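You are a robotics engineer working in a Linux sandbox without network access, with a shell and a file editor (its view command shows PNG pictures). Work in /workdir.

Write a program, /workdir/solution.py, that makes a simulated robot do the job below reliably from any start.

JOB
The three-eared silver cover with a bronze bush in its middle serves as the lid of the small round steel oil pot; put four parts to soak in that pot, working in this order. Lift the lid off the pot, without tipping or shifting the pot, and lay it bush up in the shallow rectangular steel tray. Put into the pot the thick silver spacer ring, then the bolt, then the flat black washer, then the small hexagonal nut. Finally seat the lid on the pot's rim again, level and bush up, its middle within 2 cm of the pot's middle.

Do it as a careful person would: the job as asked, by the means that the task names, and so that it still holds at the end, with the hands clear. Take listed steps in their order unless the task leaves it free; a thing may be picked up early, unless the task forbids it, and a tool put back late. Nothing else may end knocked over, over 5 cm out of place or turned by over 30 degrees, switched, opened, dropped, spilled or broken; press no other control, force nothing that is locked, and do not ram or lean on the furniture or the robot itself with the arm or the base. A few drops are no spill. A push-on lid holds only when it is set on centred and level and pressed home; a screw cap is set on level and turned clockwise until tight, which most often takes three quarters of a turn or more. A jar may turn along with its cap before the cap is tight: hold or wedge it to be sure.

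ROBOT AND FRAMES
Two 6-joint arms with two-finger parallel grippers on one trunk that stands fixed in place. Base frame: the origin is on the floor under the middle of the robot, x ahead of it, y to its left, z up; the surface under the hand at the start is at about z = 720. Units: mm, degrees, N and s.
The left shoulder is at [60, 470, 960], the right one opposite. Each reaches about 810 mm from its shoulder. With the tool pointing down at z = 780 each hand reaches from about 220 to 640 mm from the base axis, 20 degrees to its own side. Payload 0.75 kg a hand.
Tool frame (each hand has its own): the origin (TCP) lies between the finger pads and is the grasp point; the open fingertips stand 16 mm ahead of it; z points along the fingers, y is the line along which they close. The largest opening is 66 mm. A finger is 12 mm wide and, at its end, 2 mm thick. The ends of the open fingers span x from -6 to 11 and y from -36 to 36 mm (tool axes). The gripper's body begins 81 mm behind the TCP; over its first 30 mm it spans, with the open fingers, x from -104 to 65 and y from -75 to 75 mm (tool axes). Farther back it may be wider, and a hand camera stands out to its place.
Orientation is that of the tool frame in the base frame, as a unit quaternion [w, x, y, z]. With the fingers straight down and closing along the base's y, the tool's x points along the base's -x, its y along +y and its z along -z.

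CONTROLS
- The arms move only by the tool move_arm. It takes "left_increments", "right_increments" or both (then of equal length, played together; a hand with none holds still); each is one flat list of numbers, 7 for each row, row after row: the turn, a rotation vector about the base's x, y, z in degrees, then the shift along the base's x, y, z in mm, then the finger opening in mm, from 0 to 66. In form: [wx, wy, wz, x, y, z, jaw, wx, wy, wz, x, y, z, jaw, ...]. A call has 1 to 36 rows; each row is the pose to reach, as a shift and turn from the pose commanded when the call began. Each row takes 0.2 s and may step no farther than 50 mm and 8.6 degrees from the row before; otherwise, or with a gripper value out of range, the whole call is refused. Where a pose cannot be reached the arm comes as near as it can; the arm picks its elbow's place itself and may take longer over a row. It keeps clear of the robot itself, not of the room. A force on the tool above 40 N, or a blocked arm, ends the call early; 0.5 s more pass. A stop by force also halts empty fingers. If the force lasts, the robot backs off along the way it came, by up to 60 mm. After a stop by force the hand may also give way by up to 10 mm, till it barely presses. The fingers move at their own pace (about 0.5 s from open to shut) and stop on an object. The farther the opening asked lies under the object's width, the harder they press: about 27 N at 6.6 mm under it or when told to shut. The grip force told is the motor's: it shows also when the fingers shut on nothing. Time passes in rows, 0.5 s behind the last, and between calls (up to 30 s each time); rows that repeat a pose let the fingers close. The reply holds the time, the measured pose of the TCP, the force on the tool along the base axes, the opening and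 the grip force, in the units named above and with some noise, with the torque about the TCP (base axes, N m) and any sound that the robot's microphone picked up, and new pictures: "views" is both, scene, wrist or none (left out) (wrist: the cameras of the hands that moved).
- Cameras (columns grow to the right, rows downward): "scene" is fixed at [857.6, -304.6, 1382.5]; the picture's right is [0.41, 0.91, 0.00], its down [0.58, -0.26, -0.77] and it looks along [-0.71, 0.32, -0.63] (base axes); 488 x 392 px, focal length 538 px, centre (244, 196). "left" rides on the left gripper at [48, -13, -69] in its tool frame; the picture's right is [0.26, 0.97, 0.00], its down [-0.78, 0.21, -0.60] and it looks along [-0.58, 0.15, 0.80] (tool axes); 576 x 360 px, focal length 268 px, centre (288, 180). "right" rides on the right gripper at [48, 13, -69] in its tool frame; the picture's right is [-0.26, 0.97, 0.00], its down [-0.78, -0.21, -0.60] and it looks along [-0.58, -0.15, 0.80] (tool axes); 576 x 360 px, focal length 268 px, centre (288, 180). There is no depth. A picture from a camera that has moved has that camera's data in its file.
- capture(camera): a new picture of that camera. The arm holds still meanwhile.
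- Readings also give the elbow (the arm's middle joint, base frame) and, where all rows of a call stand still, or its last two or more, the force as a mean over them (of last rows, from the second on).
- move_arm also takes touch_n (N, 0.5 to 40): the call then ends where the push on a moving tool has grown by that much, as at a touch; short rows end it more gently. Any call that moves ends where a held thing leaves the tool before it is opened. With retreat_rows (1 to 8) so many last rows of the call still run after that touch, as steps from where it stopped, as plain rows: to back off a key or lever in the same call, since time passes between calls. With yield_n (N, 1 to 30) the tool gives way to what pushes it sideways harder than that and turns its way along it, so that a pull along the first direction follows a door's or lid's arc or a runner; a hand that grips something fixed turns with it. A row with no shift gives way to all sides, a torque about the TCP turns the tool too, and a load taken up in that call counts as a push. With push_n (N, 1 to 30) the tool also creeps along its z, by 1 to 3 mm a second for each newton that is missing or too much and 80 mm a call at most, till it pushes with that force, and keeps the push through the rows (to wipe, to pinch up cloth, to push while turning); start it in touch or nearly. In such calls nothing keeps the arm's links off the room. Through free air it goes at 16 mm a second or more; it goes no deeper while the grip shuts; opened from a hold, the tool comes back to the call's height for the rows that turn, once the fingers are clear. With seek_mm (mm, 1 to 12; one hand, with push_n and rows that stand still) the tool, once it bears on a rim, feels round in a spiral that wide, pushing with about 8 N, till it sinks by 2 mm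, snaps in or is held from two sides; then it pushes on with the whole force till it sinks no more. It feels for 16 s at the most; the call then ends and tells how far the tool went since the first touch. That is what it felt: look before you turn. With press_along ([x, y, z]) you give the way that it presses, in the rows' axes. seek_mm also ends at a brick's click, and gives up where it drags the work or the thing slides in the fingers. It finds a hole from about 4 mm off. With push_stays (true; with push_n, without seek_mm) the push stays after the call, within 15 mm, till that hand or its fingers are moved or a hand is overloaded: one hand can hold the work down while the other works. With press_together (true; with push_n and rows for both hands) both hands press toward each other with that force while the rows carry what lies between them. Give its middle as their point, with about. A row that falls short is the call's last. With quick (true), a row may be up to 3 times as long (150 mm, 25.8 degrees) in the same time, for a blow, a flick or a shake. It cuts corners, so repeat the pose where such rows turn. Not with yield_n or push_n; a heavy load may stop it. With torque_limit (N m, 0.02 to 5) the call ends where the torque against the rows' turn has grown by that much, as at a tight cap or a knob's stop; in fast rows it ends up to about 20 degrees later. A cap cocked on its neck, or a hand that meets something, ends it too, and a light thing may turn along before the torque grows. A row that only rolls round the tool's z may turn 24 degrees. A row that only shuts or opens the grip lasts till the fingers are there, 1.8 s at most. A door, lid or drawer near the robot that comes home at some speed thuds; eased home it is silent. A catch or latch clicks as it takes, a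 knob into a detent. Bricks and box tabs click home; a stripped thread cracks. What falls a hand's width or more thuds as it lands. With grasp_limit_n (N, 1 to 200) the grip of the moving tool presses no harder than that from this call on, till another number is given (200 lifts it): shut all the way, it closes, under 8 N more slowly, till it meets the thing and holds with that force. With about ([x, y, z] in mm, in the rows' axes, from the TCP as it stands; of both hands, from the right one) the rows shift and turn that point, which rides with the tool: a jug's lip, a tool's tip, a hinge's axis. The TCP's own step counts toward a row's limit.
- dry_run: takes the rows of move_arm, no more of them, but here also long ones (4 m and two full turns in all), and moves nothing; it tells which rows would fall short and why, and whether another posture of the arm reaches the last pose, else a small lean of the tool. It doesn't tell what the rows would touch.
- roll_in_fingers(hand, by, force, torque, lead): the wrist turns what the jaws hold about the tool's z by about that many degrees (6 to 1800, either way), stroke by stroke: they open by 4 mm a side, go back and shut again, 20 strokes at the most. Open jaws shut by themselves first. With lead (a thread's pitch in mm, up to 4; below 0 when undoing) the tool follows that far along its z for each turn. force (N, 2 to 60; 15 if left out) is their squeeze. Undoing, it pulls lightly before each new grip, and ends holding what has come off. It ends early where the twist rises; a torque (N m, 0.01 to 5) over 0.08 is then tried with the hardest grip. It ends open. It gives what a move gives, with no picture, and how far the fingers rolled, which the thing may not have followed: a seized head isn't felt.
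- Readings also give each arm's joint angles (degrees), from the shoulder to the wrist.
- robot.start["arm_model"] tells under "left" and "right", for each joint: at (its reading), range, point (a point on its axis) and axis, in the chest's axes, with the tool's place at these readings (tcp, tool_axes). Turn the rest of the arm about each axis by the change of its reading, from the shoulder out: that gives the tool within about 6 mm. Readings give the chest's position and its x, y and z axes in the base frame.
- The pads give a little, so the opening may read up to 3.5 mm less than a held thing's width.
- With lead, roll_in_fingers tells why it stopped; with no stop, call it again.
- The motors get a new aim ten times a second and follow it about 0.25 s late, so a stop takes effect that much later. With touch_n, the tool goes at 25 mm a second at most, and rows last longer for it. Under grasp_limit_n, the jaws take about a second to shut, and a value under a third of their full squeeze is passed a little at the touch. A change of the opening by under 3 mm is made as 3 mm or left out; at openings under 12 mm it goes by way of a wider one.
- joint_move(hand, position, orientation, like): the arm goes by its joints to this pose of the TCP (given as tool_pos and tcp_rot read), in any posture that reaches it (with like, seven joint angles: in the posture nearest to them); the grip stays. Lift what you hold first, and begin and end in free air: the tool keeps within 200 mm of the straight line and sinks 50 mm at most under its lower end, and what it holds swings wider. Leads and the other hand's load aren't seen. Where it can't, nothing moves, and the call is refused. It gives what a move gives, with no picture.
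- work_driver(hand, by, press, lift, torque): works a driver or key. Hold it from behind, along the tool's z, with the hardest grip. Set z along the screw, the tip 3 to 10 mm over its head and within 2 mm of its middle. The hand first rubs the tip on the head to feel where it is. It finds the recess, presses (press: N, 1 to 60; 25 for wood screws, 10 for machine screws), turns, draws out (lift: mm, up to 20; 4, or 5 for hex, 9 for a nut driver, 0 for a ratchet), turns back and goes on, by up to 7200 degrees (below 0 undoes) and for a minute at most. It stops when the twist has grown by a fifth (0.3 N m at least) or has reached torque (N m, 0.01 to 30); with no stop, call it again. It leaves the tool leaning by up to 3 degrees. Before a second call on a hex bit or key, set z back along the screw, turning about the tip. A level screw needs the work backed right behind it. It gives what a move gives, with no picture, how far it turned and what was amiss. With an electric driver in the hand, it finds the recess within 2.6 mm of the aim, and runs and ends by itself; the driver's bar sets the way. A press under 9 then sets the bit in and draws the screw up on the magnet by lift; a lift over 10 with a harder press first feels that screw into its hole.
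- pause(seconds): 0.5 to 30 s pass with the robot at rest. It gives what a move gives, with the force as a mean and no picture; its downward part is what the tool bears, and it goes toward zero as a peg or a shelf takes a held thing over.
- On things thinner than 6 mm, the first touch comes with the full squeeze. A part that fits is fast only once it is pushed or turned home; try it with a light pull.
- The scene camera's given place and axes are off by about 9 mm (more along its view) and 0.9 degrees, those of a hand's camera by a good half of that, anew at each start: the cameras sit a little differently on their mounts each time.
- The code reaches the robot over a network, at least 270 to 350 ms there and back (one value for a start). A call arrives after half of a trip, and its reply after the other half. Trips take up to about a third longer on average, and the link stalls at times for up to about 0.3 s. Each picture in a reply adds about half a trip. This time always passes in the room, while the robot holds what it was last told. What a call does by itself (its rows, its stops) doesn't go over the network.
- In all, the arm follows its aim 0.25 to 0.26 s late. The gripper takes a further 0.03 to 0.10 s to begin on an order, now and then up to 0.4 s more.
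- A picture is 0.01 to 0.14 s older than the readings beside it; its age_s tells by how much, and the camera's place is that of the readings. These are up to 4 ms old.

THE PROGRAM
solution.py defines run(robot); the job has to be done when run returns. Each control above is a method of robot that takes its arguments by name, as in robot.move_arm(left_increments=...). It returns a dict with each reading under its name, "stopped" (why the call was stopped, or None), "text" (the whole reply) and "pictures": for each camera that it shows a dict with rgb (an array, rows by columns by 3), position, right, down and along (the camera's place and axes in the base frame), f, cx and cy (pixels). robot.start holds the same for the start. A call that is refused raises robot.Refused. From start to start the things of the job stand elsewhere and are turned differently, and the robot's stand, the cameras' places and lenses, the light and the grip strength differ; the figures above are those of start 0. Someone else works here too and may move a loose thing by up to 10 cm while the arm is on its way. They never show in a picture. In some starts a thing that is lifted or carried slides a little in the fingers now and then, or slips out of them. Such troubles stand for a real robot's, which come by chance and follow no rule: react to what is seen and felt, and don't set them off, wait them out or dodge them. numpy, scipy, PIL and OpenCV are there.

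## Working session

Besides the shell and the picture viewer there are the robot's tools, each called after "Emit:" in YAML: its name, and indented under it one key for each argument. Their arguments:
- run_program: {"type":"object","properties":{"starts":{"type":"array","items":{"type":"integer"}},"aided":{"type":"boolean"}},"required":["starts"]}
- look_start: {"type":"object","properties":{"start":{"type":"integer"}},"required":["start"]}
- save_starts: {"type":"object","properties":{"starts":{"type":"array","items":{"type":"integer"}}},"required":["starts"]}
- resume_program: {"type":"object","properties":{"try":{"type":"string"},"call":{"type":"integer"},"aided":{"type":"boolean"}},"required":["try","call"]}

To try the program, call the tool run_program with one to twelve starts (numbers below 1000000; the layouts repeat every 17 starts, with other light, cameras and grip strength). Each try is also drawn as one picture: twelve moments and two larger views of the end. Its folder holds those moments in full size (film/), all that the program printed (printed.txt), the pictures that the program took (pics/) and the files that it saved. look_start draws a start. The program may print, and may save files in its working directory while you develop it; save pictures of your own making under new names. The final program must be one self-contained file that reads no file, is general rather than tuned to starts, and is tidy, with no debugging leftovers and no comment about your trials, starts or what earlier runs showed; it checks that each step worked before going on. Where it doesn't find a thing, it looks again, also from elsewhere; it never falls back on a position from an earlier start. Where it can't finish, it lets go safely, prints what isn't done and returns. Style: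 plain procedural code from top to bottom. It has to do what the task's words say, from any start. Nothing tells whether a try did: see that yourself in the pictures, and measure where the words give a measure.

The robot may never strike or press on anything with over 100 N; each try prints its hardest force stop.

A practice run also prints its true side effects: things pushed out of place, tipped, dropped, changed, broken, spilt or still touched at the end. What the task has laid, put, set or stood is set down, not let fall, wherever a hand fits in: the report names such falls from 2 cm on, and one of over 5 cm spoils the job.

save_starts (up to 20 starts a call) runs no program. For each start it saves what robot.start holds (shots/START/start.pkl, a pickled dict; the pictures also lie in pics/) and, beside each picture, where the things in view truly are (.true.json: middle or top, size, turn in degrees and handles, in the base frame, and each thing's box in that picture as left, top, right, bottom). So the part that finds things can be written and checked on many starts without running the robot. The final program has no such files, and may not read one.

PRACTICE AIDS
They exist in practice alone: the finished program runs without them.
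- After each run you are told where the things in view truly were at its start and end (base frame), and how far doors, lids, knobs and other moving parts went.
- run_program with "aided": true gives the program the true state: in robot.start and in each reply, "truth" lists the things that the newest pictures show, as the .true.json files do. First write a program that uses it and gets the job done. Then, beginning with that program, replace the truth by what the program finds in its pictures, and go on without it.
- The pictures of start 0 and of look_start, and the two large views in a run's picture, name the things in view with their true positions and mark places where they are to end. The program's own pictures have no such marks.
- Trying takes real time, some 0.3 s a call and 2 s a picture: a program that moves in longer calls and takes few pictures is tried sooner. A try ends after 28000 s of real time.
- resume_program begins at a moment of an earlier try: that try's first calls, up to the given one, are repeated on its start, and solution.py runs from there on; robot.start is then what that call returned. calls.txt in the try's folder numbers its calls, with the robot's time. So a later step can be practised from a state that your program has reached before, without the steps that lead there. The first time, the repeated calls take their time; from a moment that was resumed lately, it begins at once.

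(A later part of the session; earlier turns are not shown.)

View /workdir/dev/s5.png

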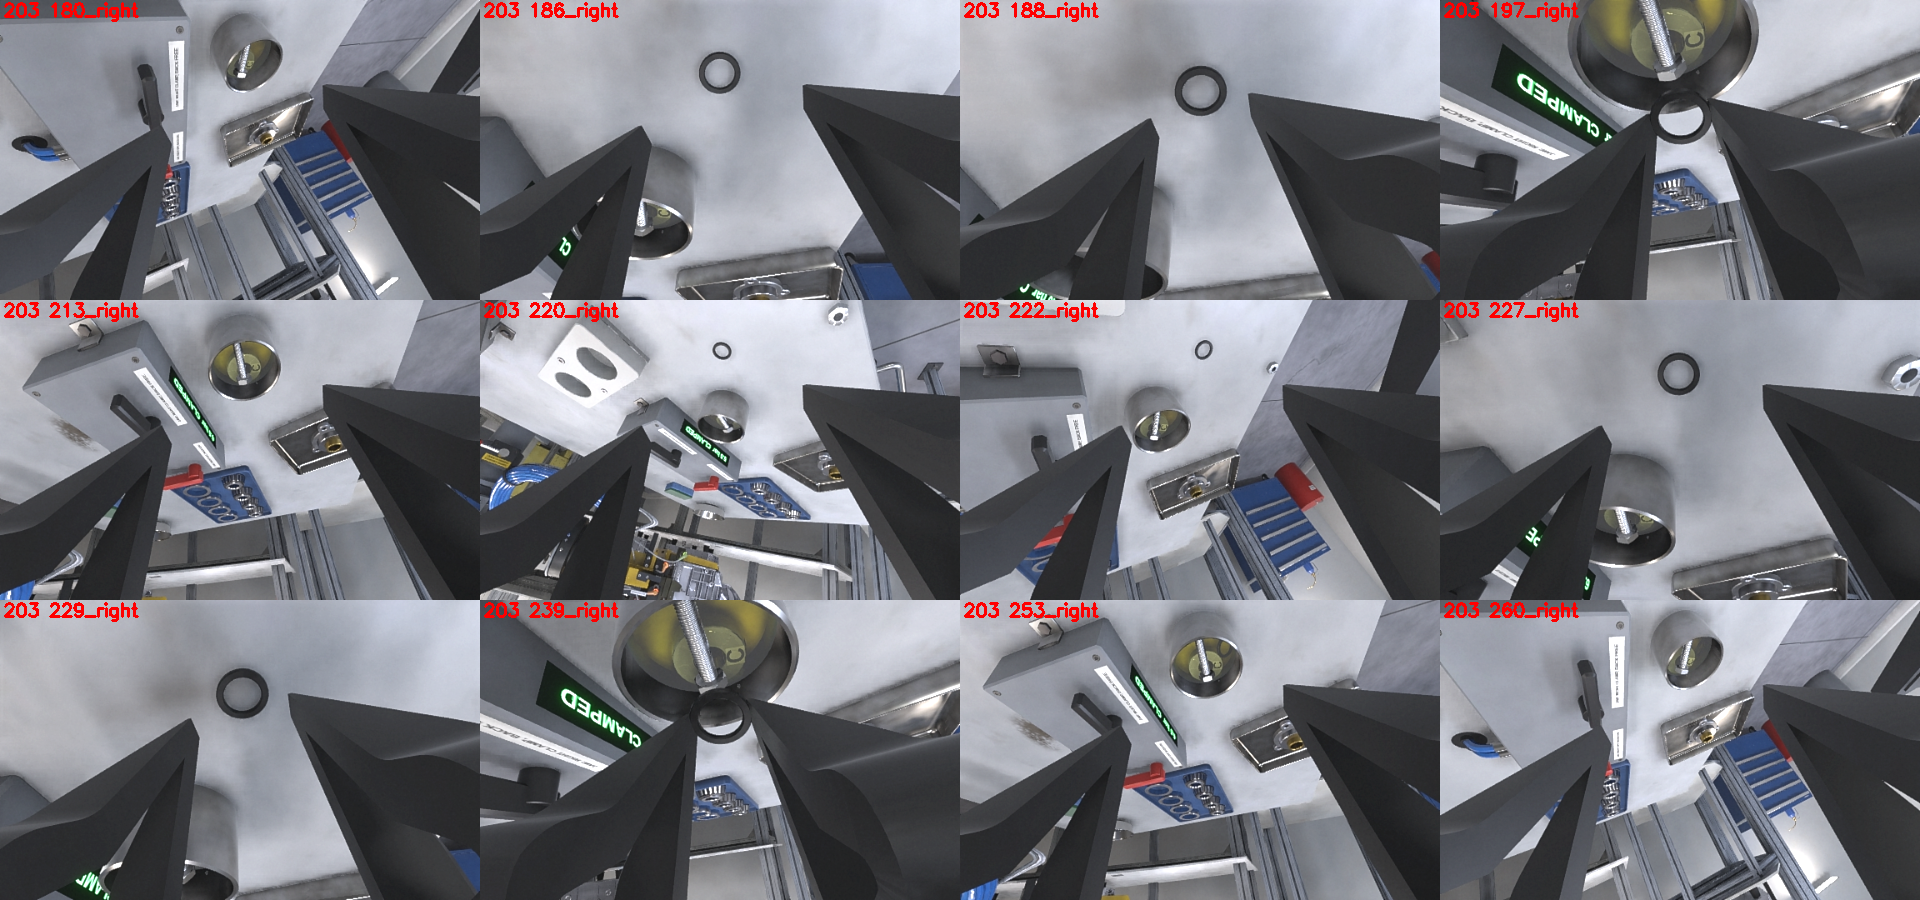

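View /workdir/dev/s6.png

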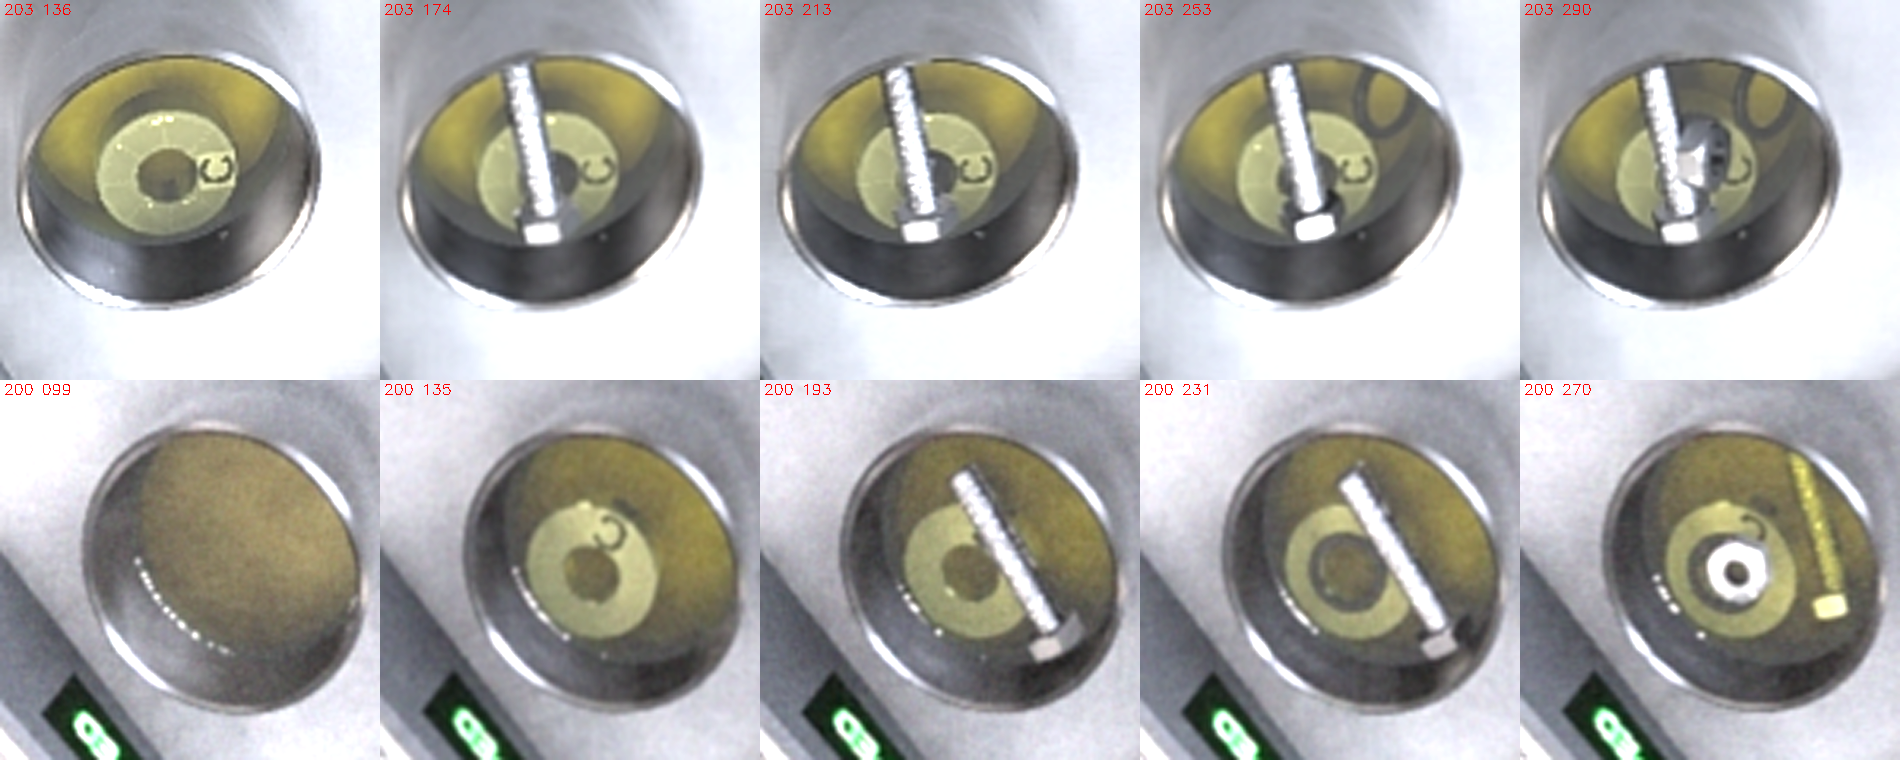

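```bash
cd /workdir && sed -n 1016,1185p solution.py; sed -n 284,310p solution.py
```

```text
def let_go(hand, opening):
    set_jaw(hand, opening)
    state.held = None
    rise(hand, 50)


def carry(hand, name, pose, extra=0):
    """Bring the held thing over a pose, clear of all that stands under its way. True if it is still held."""
    start, end = state.aim[hand].copy(), pose.copy()
    under = cdist(state.clutter[:, :2], np.linspace(start[:2], end[:2], 30)).min(1) < GRIPS[name].radius + 20
    highest = np.max(state.clutter[under, 2], initial=state.bench + POT_HEIGHT)
    start[2] = end[2] = highest + GRIPS[name].clear + extra + state.held.hang
    start[0] = max(start[0], STAND + GRIPS[name].radius)
    if holds(hand, name):
        move(hand, start, end, step=22)
    return holds(hand, name)


def set_down(hand, name, pose):
    """Lower the held thing until it rests. True if it does so at about the height of the pose."""
    touched = lower(hand, pose + 7 * UP) > 6 or feel_down(hand, pose - 13 * UP)
    return touched and holds(hand, name) and true_pose(hand)[0][2] - pose[2] < 16


def put_back():
    """Lay the held thing down where it was taken. Returns where it is now, also if it has slipped out."""
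    hand, name, pose = state.held.hand, state.held.name, state.held.pose
    if holds(hand, name):
        rise(hand, 15)
    if carry(hand, name, pose):
        set_down(hand, name, pose)
    place = np.r_[true_pose(hand)[0][:2], state.bench]
    let_go(hand, GRIPS[name].opening)
    return place


def lower_lid(hand, pose, onto, goal):
    """Make sure that the tray or pot is still there, and lower the held lid onto it. True if it rests."""
    if not still_there(onto, watch(other(hand), goal)):
        return False
    tip = true_pose(hand)[0]
    lid = find("lid", [look(hand)], tip, 14, tip[2] - state.held.hang, sure=0.6)
    offset = lid.place - tip if lid else [0, 0, -state.held.hang]
    return set_down(hand, "lid", np.r_[goal - offset, pose[3:]])


def lay_lid(onto, height, slack):
    """Lay the lid on the middle of the tray or of the pot, level and within slack of that middle."""
    for _ in range(TRIES):
        goal = state.things[onto].place + [0, 0, height]
        hand, pose = pick_up("lid", goal)
        state.opened = True
        if carry(hand, "lid", pose, 20 if onto == "pot" else 0) and lower_lid(hand, pose, onto, goal):
            let_go(hand, OPEN)
            search("lid", goal)
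        else:
            search("lid", put_back())
            if onto == "tray" or not on_pot(state.things["lid"]):
                search(onto, goal)
        miss = state.things["lid"].place - state.things[onto].place - [0, 0, height]
        if np.hypot(*miss[:2]) < slack and abs(miss[2]) < 4:
            return
    raise RuntimeError(f"the lid doesn't come to rest on the {onto}")


def look_into_pot():
    """Find the open pot and return two pictures of its inside, from the same places as long as it isn't moved."""
    for _ in range(3):
        place = state.things["pot"].place
        if np.linalg.norm(place - state.pot_seen_at) > 12:
            state.pot_seen_at = place
        views = look_round(state.pot_seen_at + [0, 0, 20], 2)
        pot = find("pot", views, place, 12, state.bench)
        if pot:
            note(pot)
            xs, ys = pot.place[:2, None] + np.arange(-POT_INSIDE, POT_INSIDE + 1)
            return [from_above(view, view.shade, xs, ys, state.bench + 20)[0][..., 0] for view in views]
        search("pot", place)
    raise RuntimeError("the pot can't be looked into")


def gained(before, after):
    """Whether something new shows between two sets of pictures of the pot's inside."""
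    ticks, near, area = np.arange(-POT_INSIDE, POT_INSIDE + 1), np.ones((3, 3)), 0
    inside = np.hypot(ticks[:, None], ticks) < POT_INSIDE - 4
    for old, new in zip(before, after):
        new = new - np.median((new - old)[inside])
        area += np.count_nonzero(inside & (np.maximum(new - cv2.dilate(old, near), cv2.erode(old, near) - new) > 0.15))
    return area > 40


def lower_into_pot(hand, name, pose):
    """From above the pot, lower the held part as far into it as it goes. True if it is well below the rim."""
    pot, hang, rim = state.things["pot"].place, state.held.hang, state.bench + POT_HEIGHT
    seen = find("pot", [look(hand)], pot, 25, state.bench, sure=0.5)
    if seen and np.linalg.norm(seen.place - pot) < 8:
        note(seen)
    elif not still_there("pot", watch(other(hand), pot + [0, 0, POT_HEIGHT])):     # the part may hide the rim
        return False
    pose = seat_in_pot(state.held, pose)
    if lower(hand, np.r_[pose[:2], rim + hang + 3, pose[3:]]) < 5:
        feel_down(hand, pose)
    return holds(hand, name) and true_pose(hand)[0][2] - hang < rim - (12 if name == "bolt" else 6)


def soak(name):
    """Put a part into the pot."""
    before = look_into_pot()
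    for _ in range(TRIES):
        hand, pose = pick_up(name, state.things["pot"].place + [0, 0, 20])
        lowered = carry(hand, name, pose) and lower_into_pot(hand, name, pose)
        if lowered:
            let_go(hand, GRIPS[name].width + 4)
        place = state.things["pot"].place if lowered else put_back()
        after = look_into_pot()
        shows = gained(before, after)
        if not (lowered or shows):
            search(name, place)
        elif (lowered and shows) or not seek(name, place):
            del state.things[name]
            return
        before = after
    raise RuntimeError(f"the {name} doesn't go into the pot")


def withdraw(robot):
    """Lay down whatever is still held and take both hands clear."""
    try:
        if state.held:
            put_back()
        for hand in HANDS:
            park(hand)
    except (RuntimeError, robot.Refused) as trouble:
        print(f"The hands are not clear: {trouble}.")


def run(robot):
    begin(robot)
    state.bench, state.things, state.opened, state.held, state.pot_seen_at = BENCH, {}, False, None, np.zeros(3)
    left_to_do = ["lay the lid in the tray", *(f"put the {name} into the pot" for name in PARTS), "seat the lid"]
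    try:
        take_stock()
        lay_lid("tray", FLOOR, 20)
        left_to_do.pop(0)
        for name in PARTS:
            soak(name)
            left_to_do.pop(0)
        lay_lid("pot", POT_HEIGHT, 10)
        print("The four parts are in the pot and the lid is back on it.")
    except (RuntimeError, robot.Refused) as trouble:
        print(f"Stopped: {trouble}. Not done: {'; '.join(left_to_do)}.")
    withdraw(robot)
        poses = np.array([here, goal, goal])
        poses[:2, 2] = height
    raise RuntimeError(f"the {hand} arm is stopped on its way")


def lower(hand, pose):
    """Go slowly down to a pose. Returns how far above it the hand stays, as when something is in the way."""
    whole = follow(hand, [pose], 8)
    short = true_pose(hand)[0][2] - pose[2]
    if whole and short < 2:
        trim(hand)
    return short


def feel_down(hand, pose, give=4.5):
    """Lower in short steps to a pose, or until something holds the hand back by more than give. True if it does."""
    top = true_pose(hand)[0][2]
    for z in np.linspace(top, pose[2], max(int((top - pose[2]) / (give - 0.5)), 0) + 2)[1:]:
        if lower(hand, np.r_[pose[:2], z, pose[3:]]) > give:
            return True
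    return False


def rise(hand, by):
    move(hand, pose_now(hand) + by * UP, step=10)
```

View /workdir/dev/s2.png

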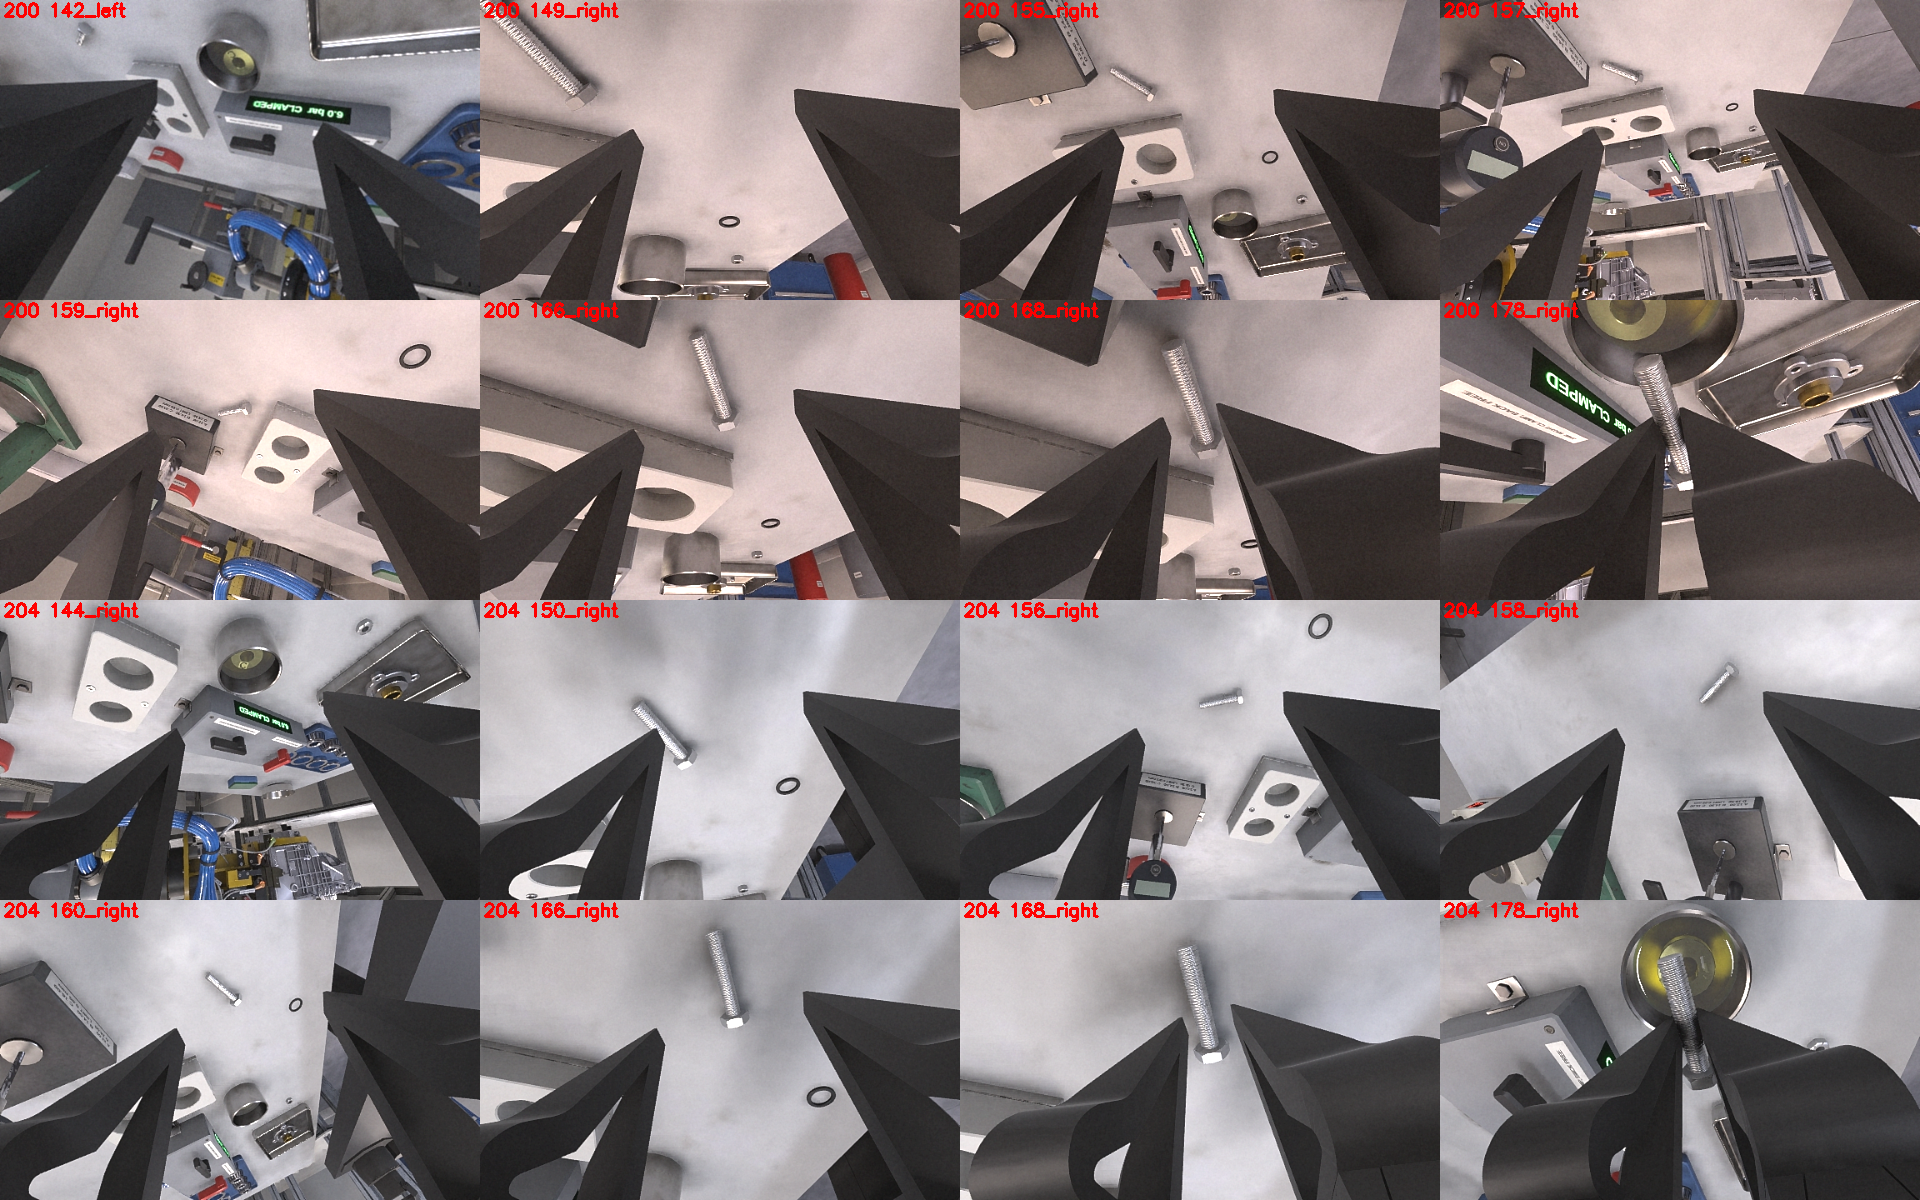

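View /workdir/dev/s3.png

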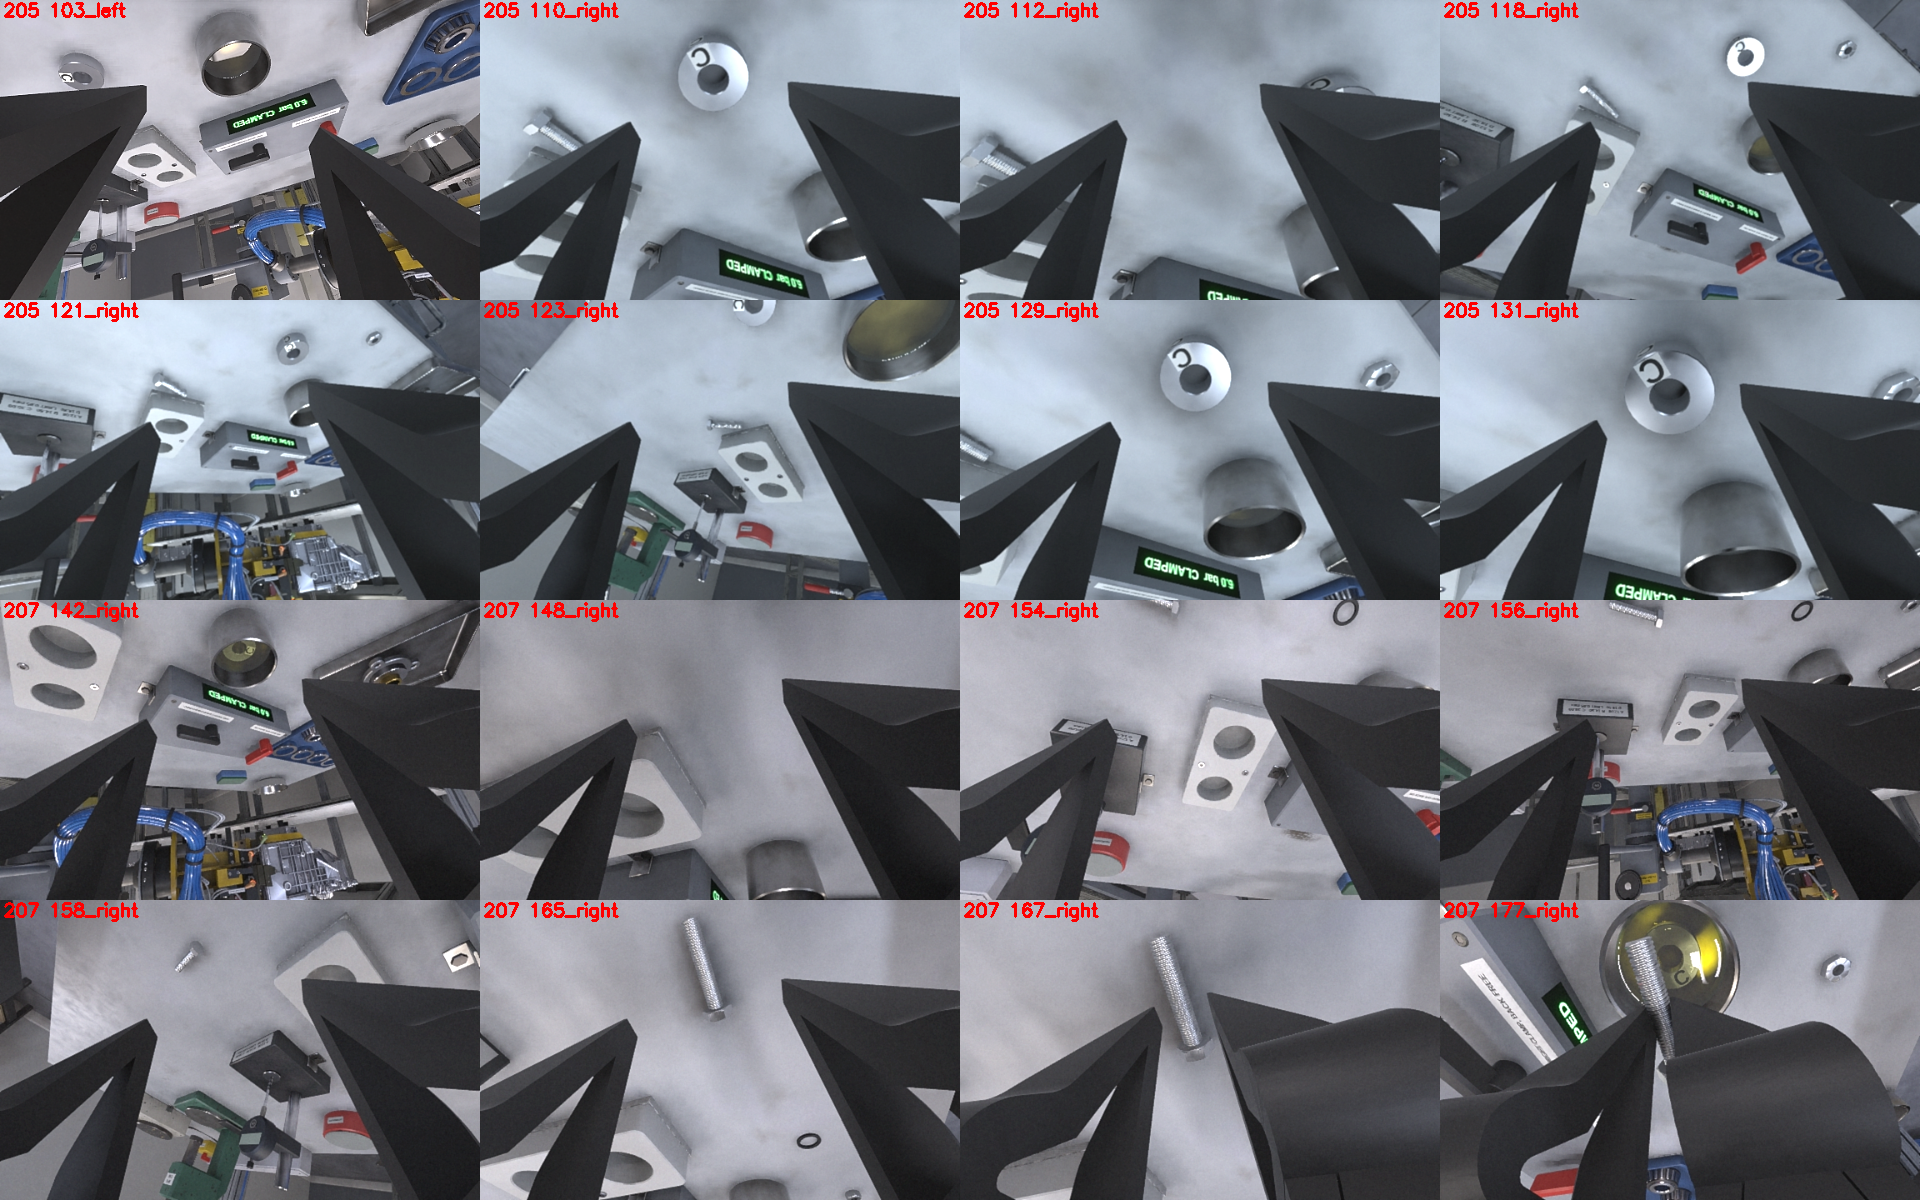

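View /workdir/dev/s4.png

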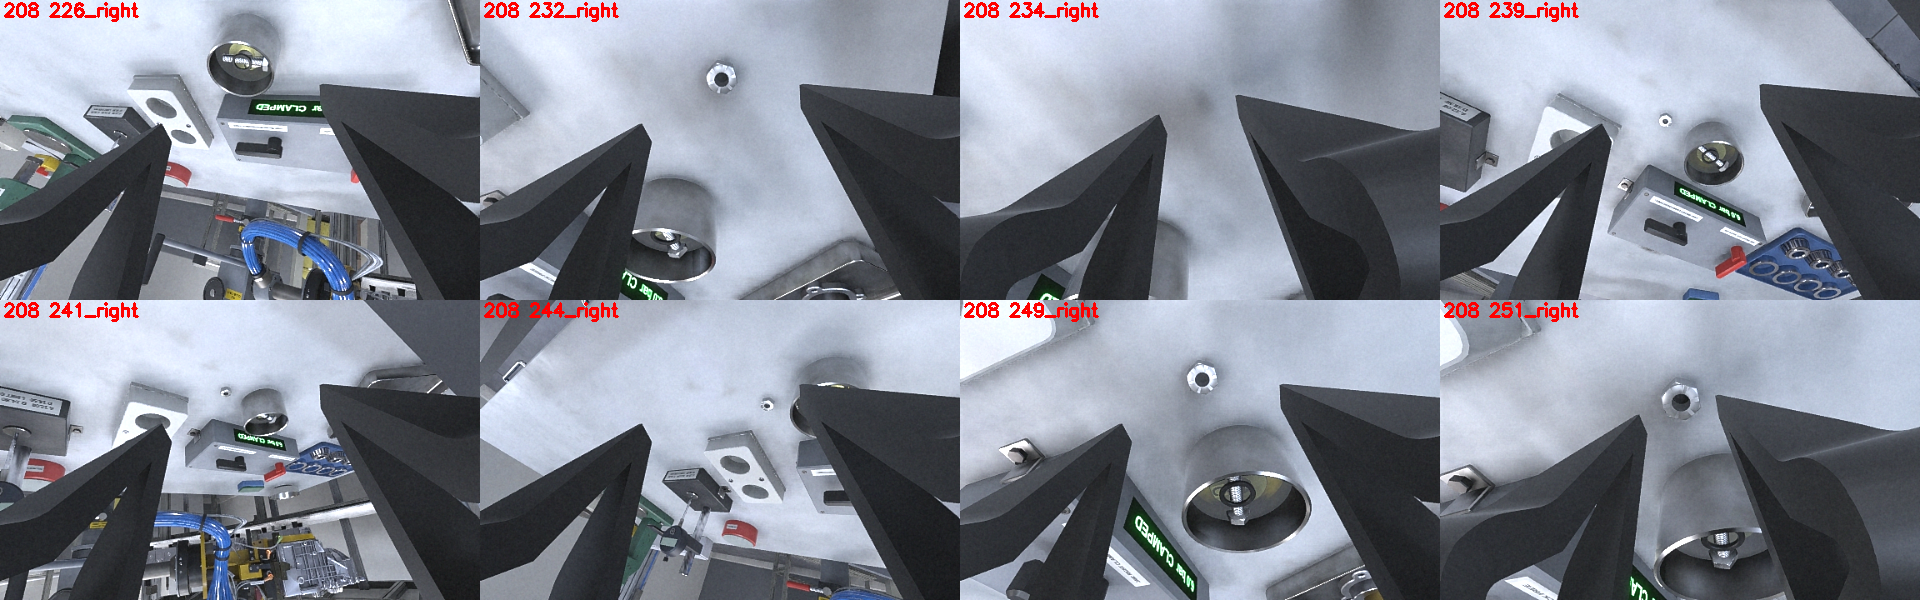

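```bash
cd /workdir && for s in 200 201 202 203 204 205 206 207 208 209 210 216; do cmp solution.py runs/033_start$s/solution.py || echo differs $s; done; python3 -m py_compile solution.py && echo compiles; grep -nE "open\(|pickle|truth|imread|np\.load|np\.save|^import|^from|print\(" solution.py
```

```text
compiles
7:from types import SimpleNamespace
9:import cv2
10:import numpy as np
11:from scipy.fft import fft2, ifft2, next_fast_len
12:from scipy.spatial import cKDTree
13:from scipy.spatial.distance import cdist
14:from scipy.spatial.transform import Rotation
1149:        print(f"The hands are not clear: {trouble}.")
1164:        print("The four parts are in the pot and the lid is back on it.")
1166:        print(f"Stopped: {trouble}. Not done: {'; '.join(left_to_do)}.")
```

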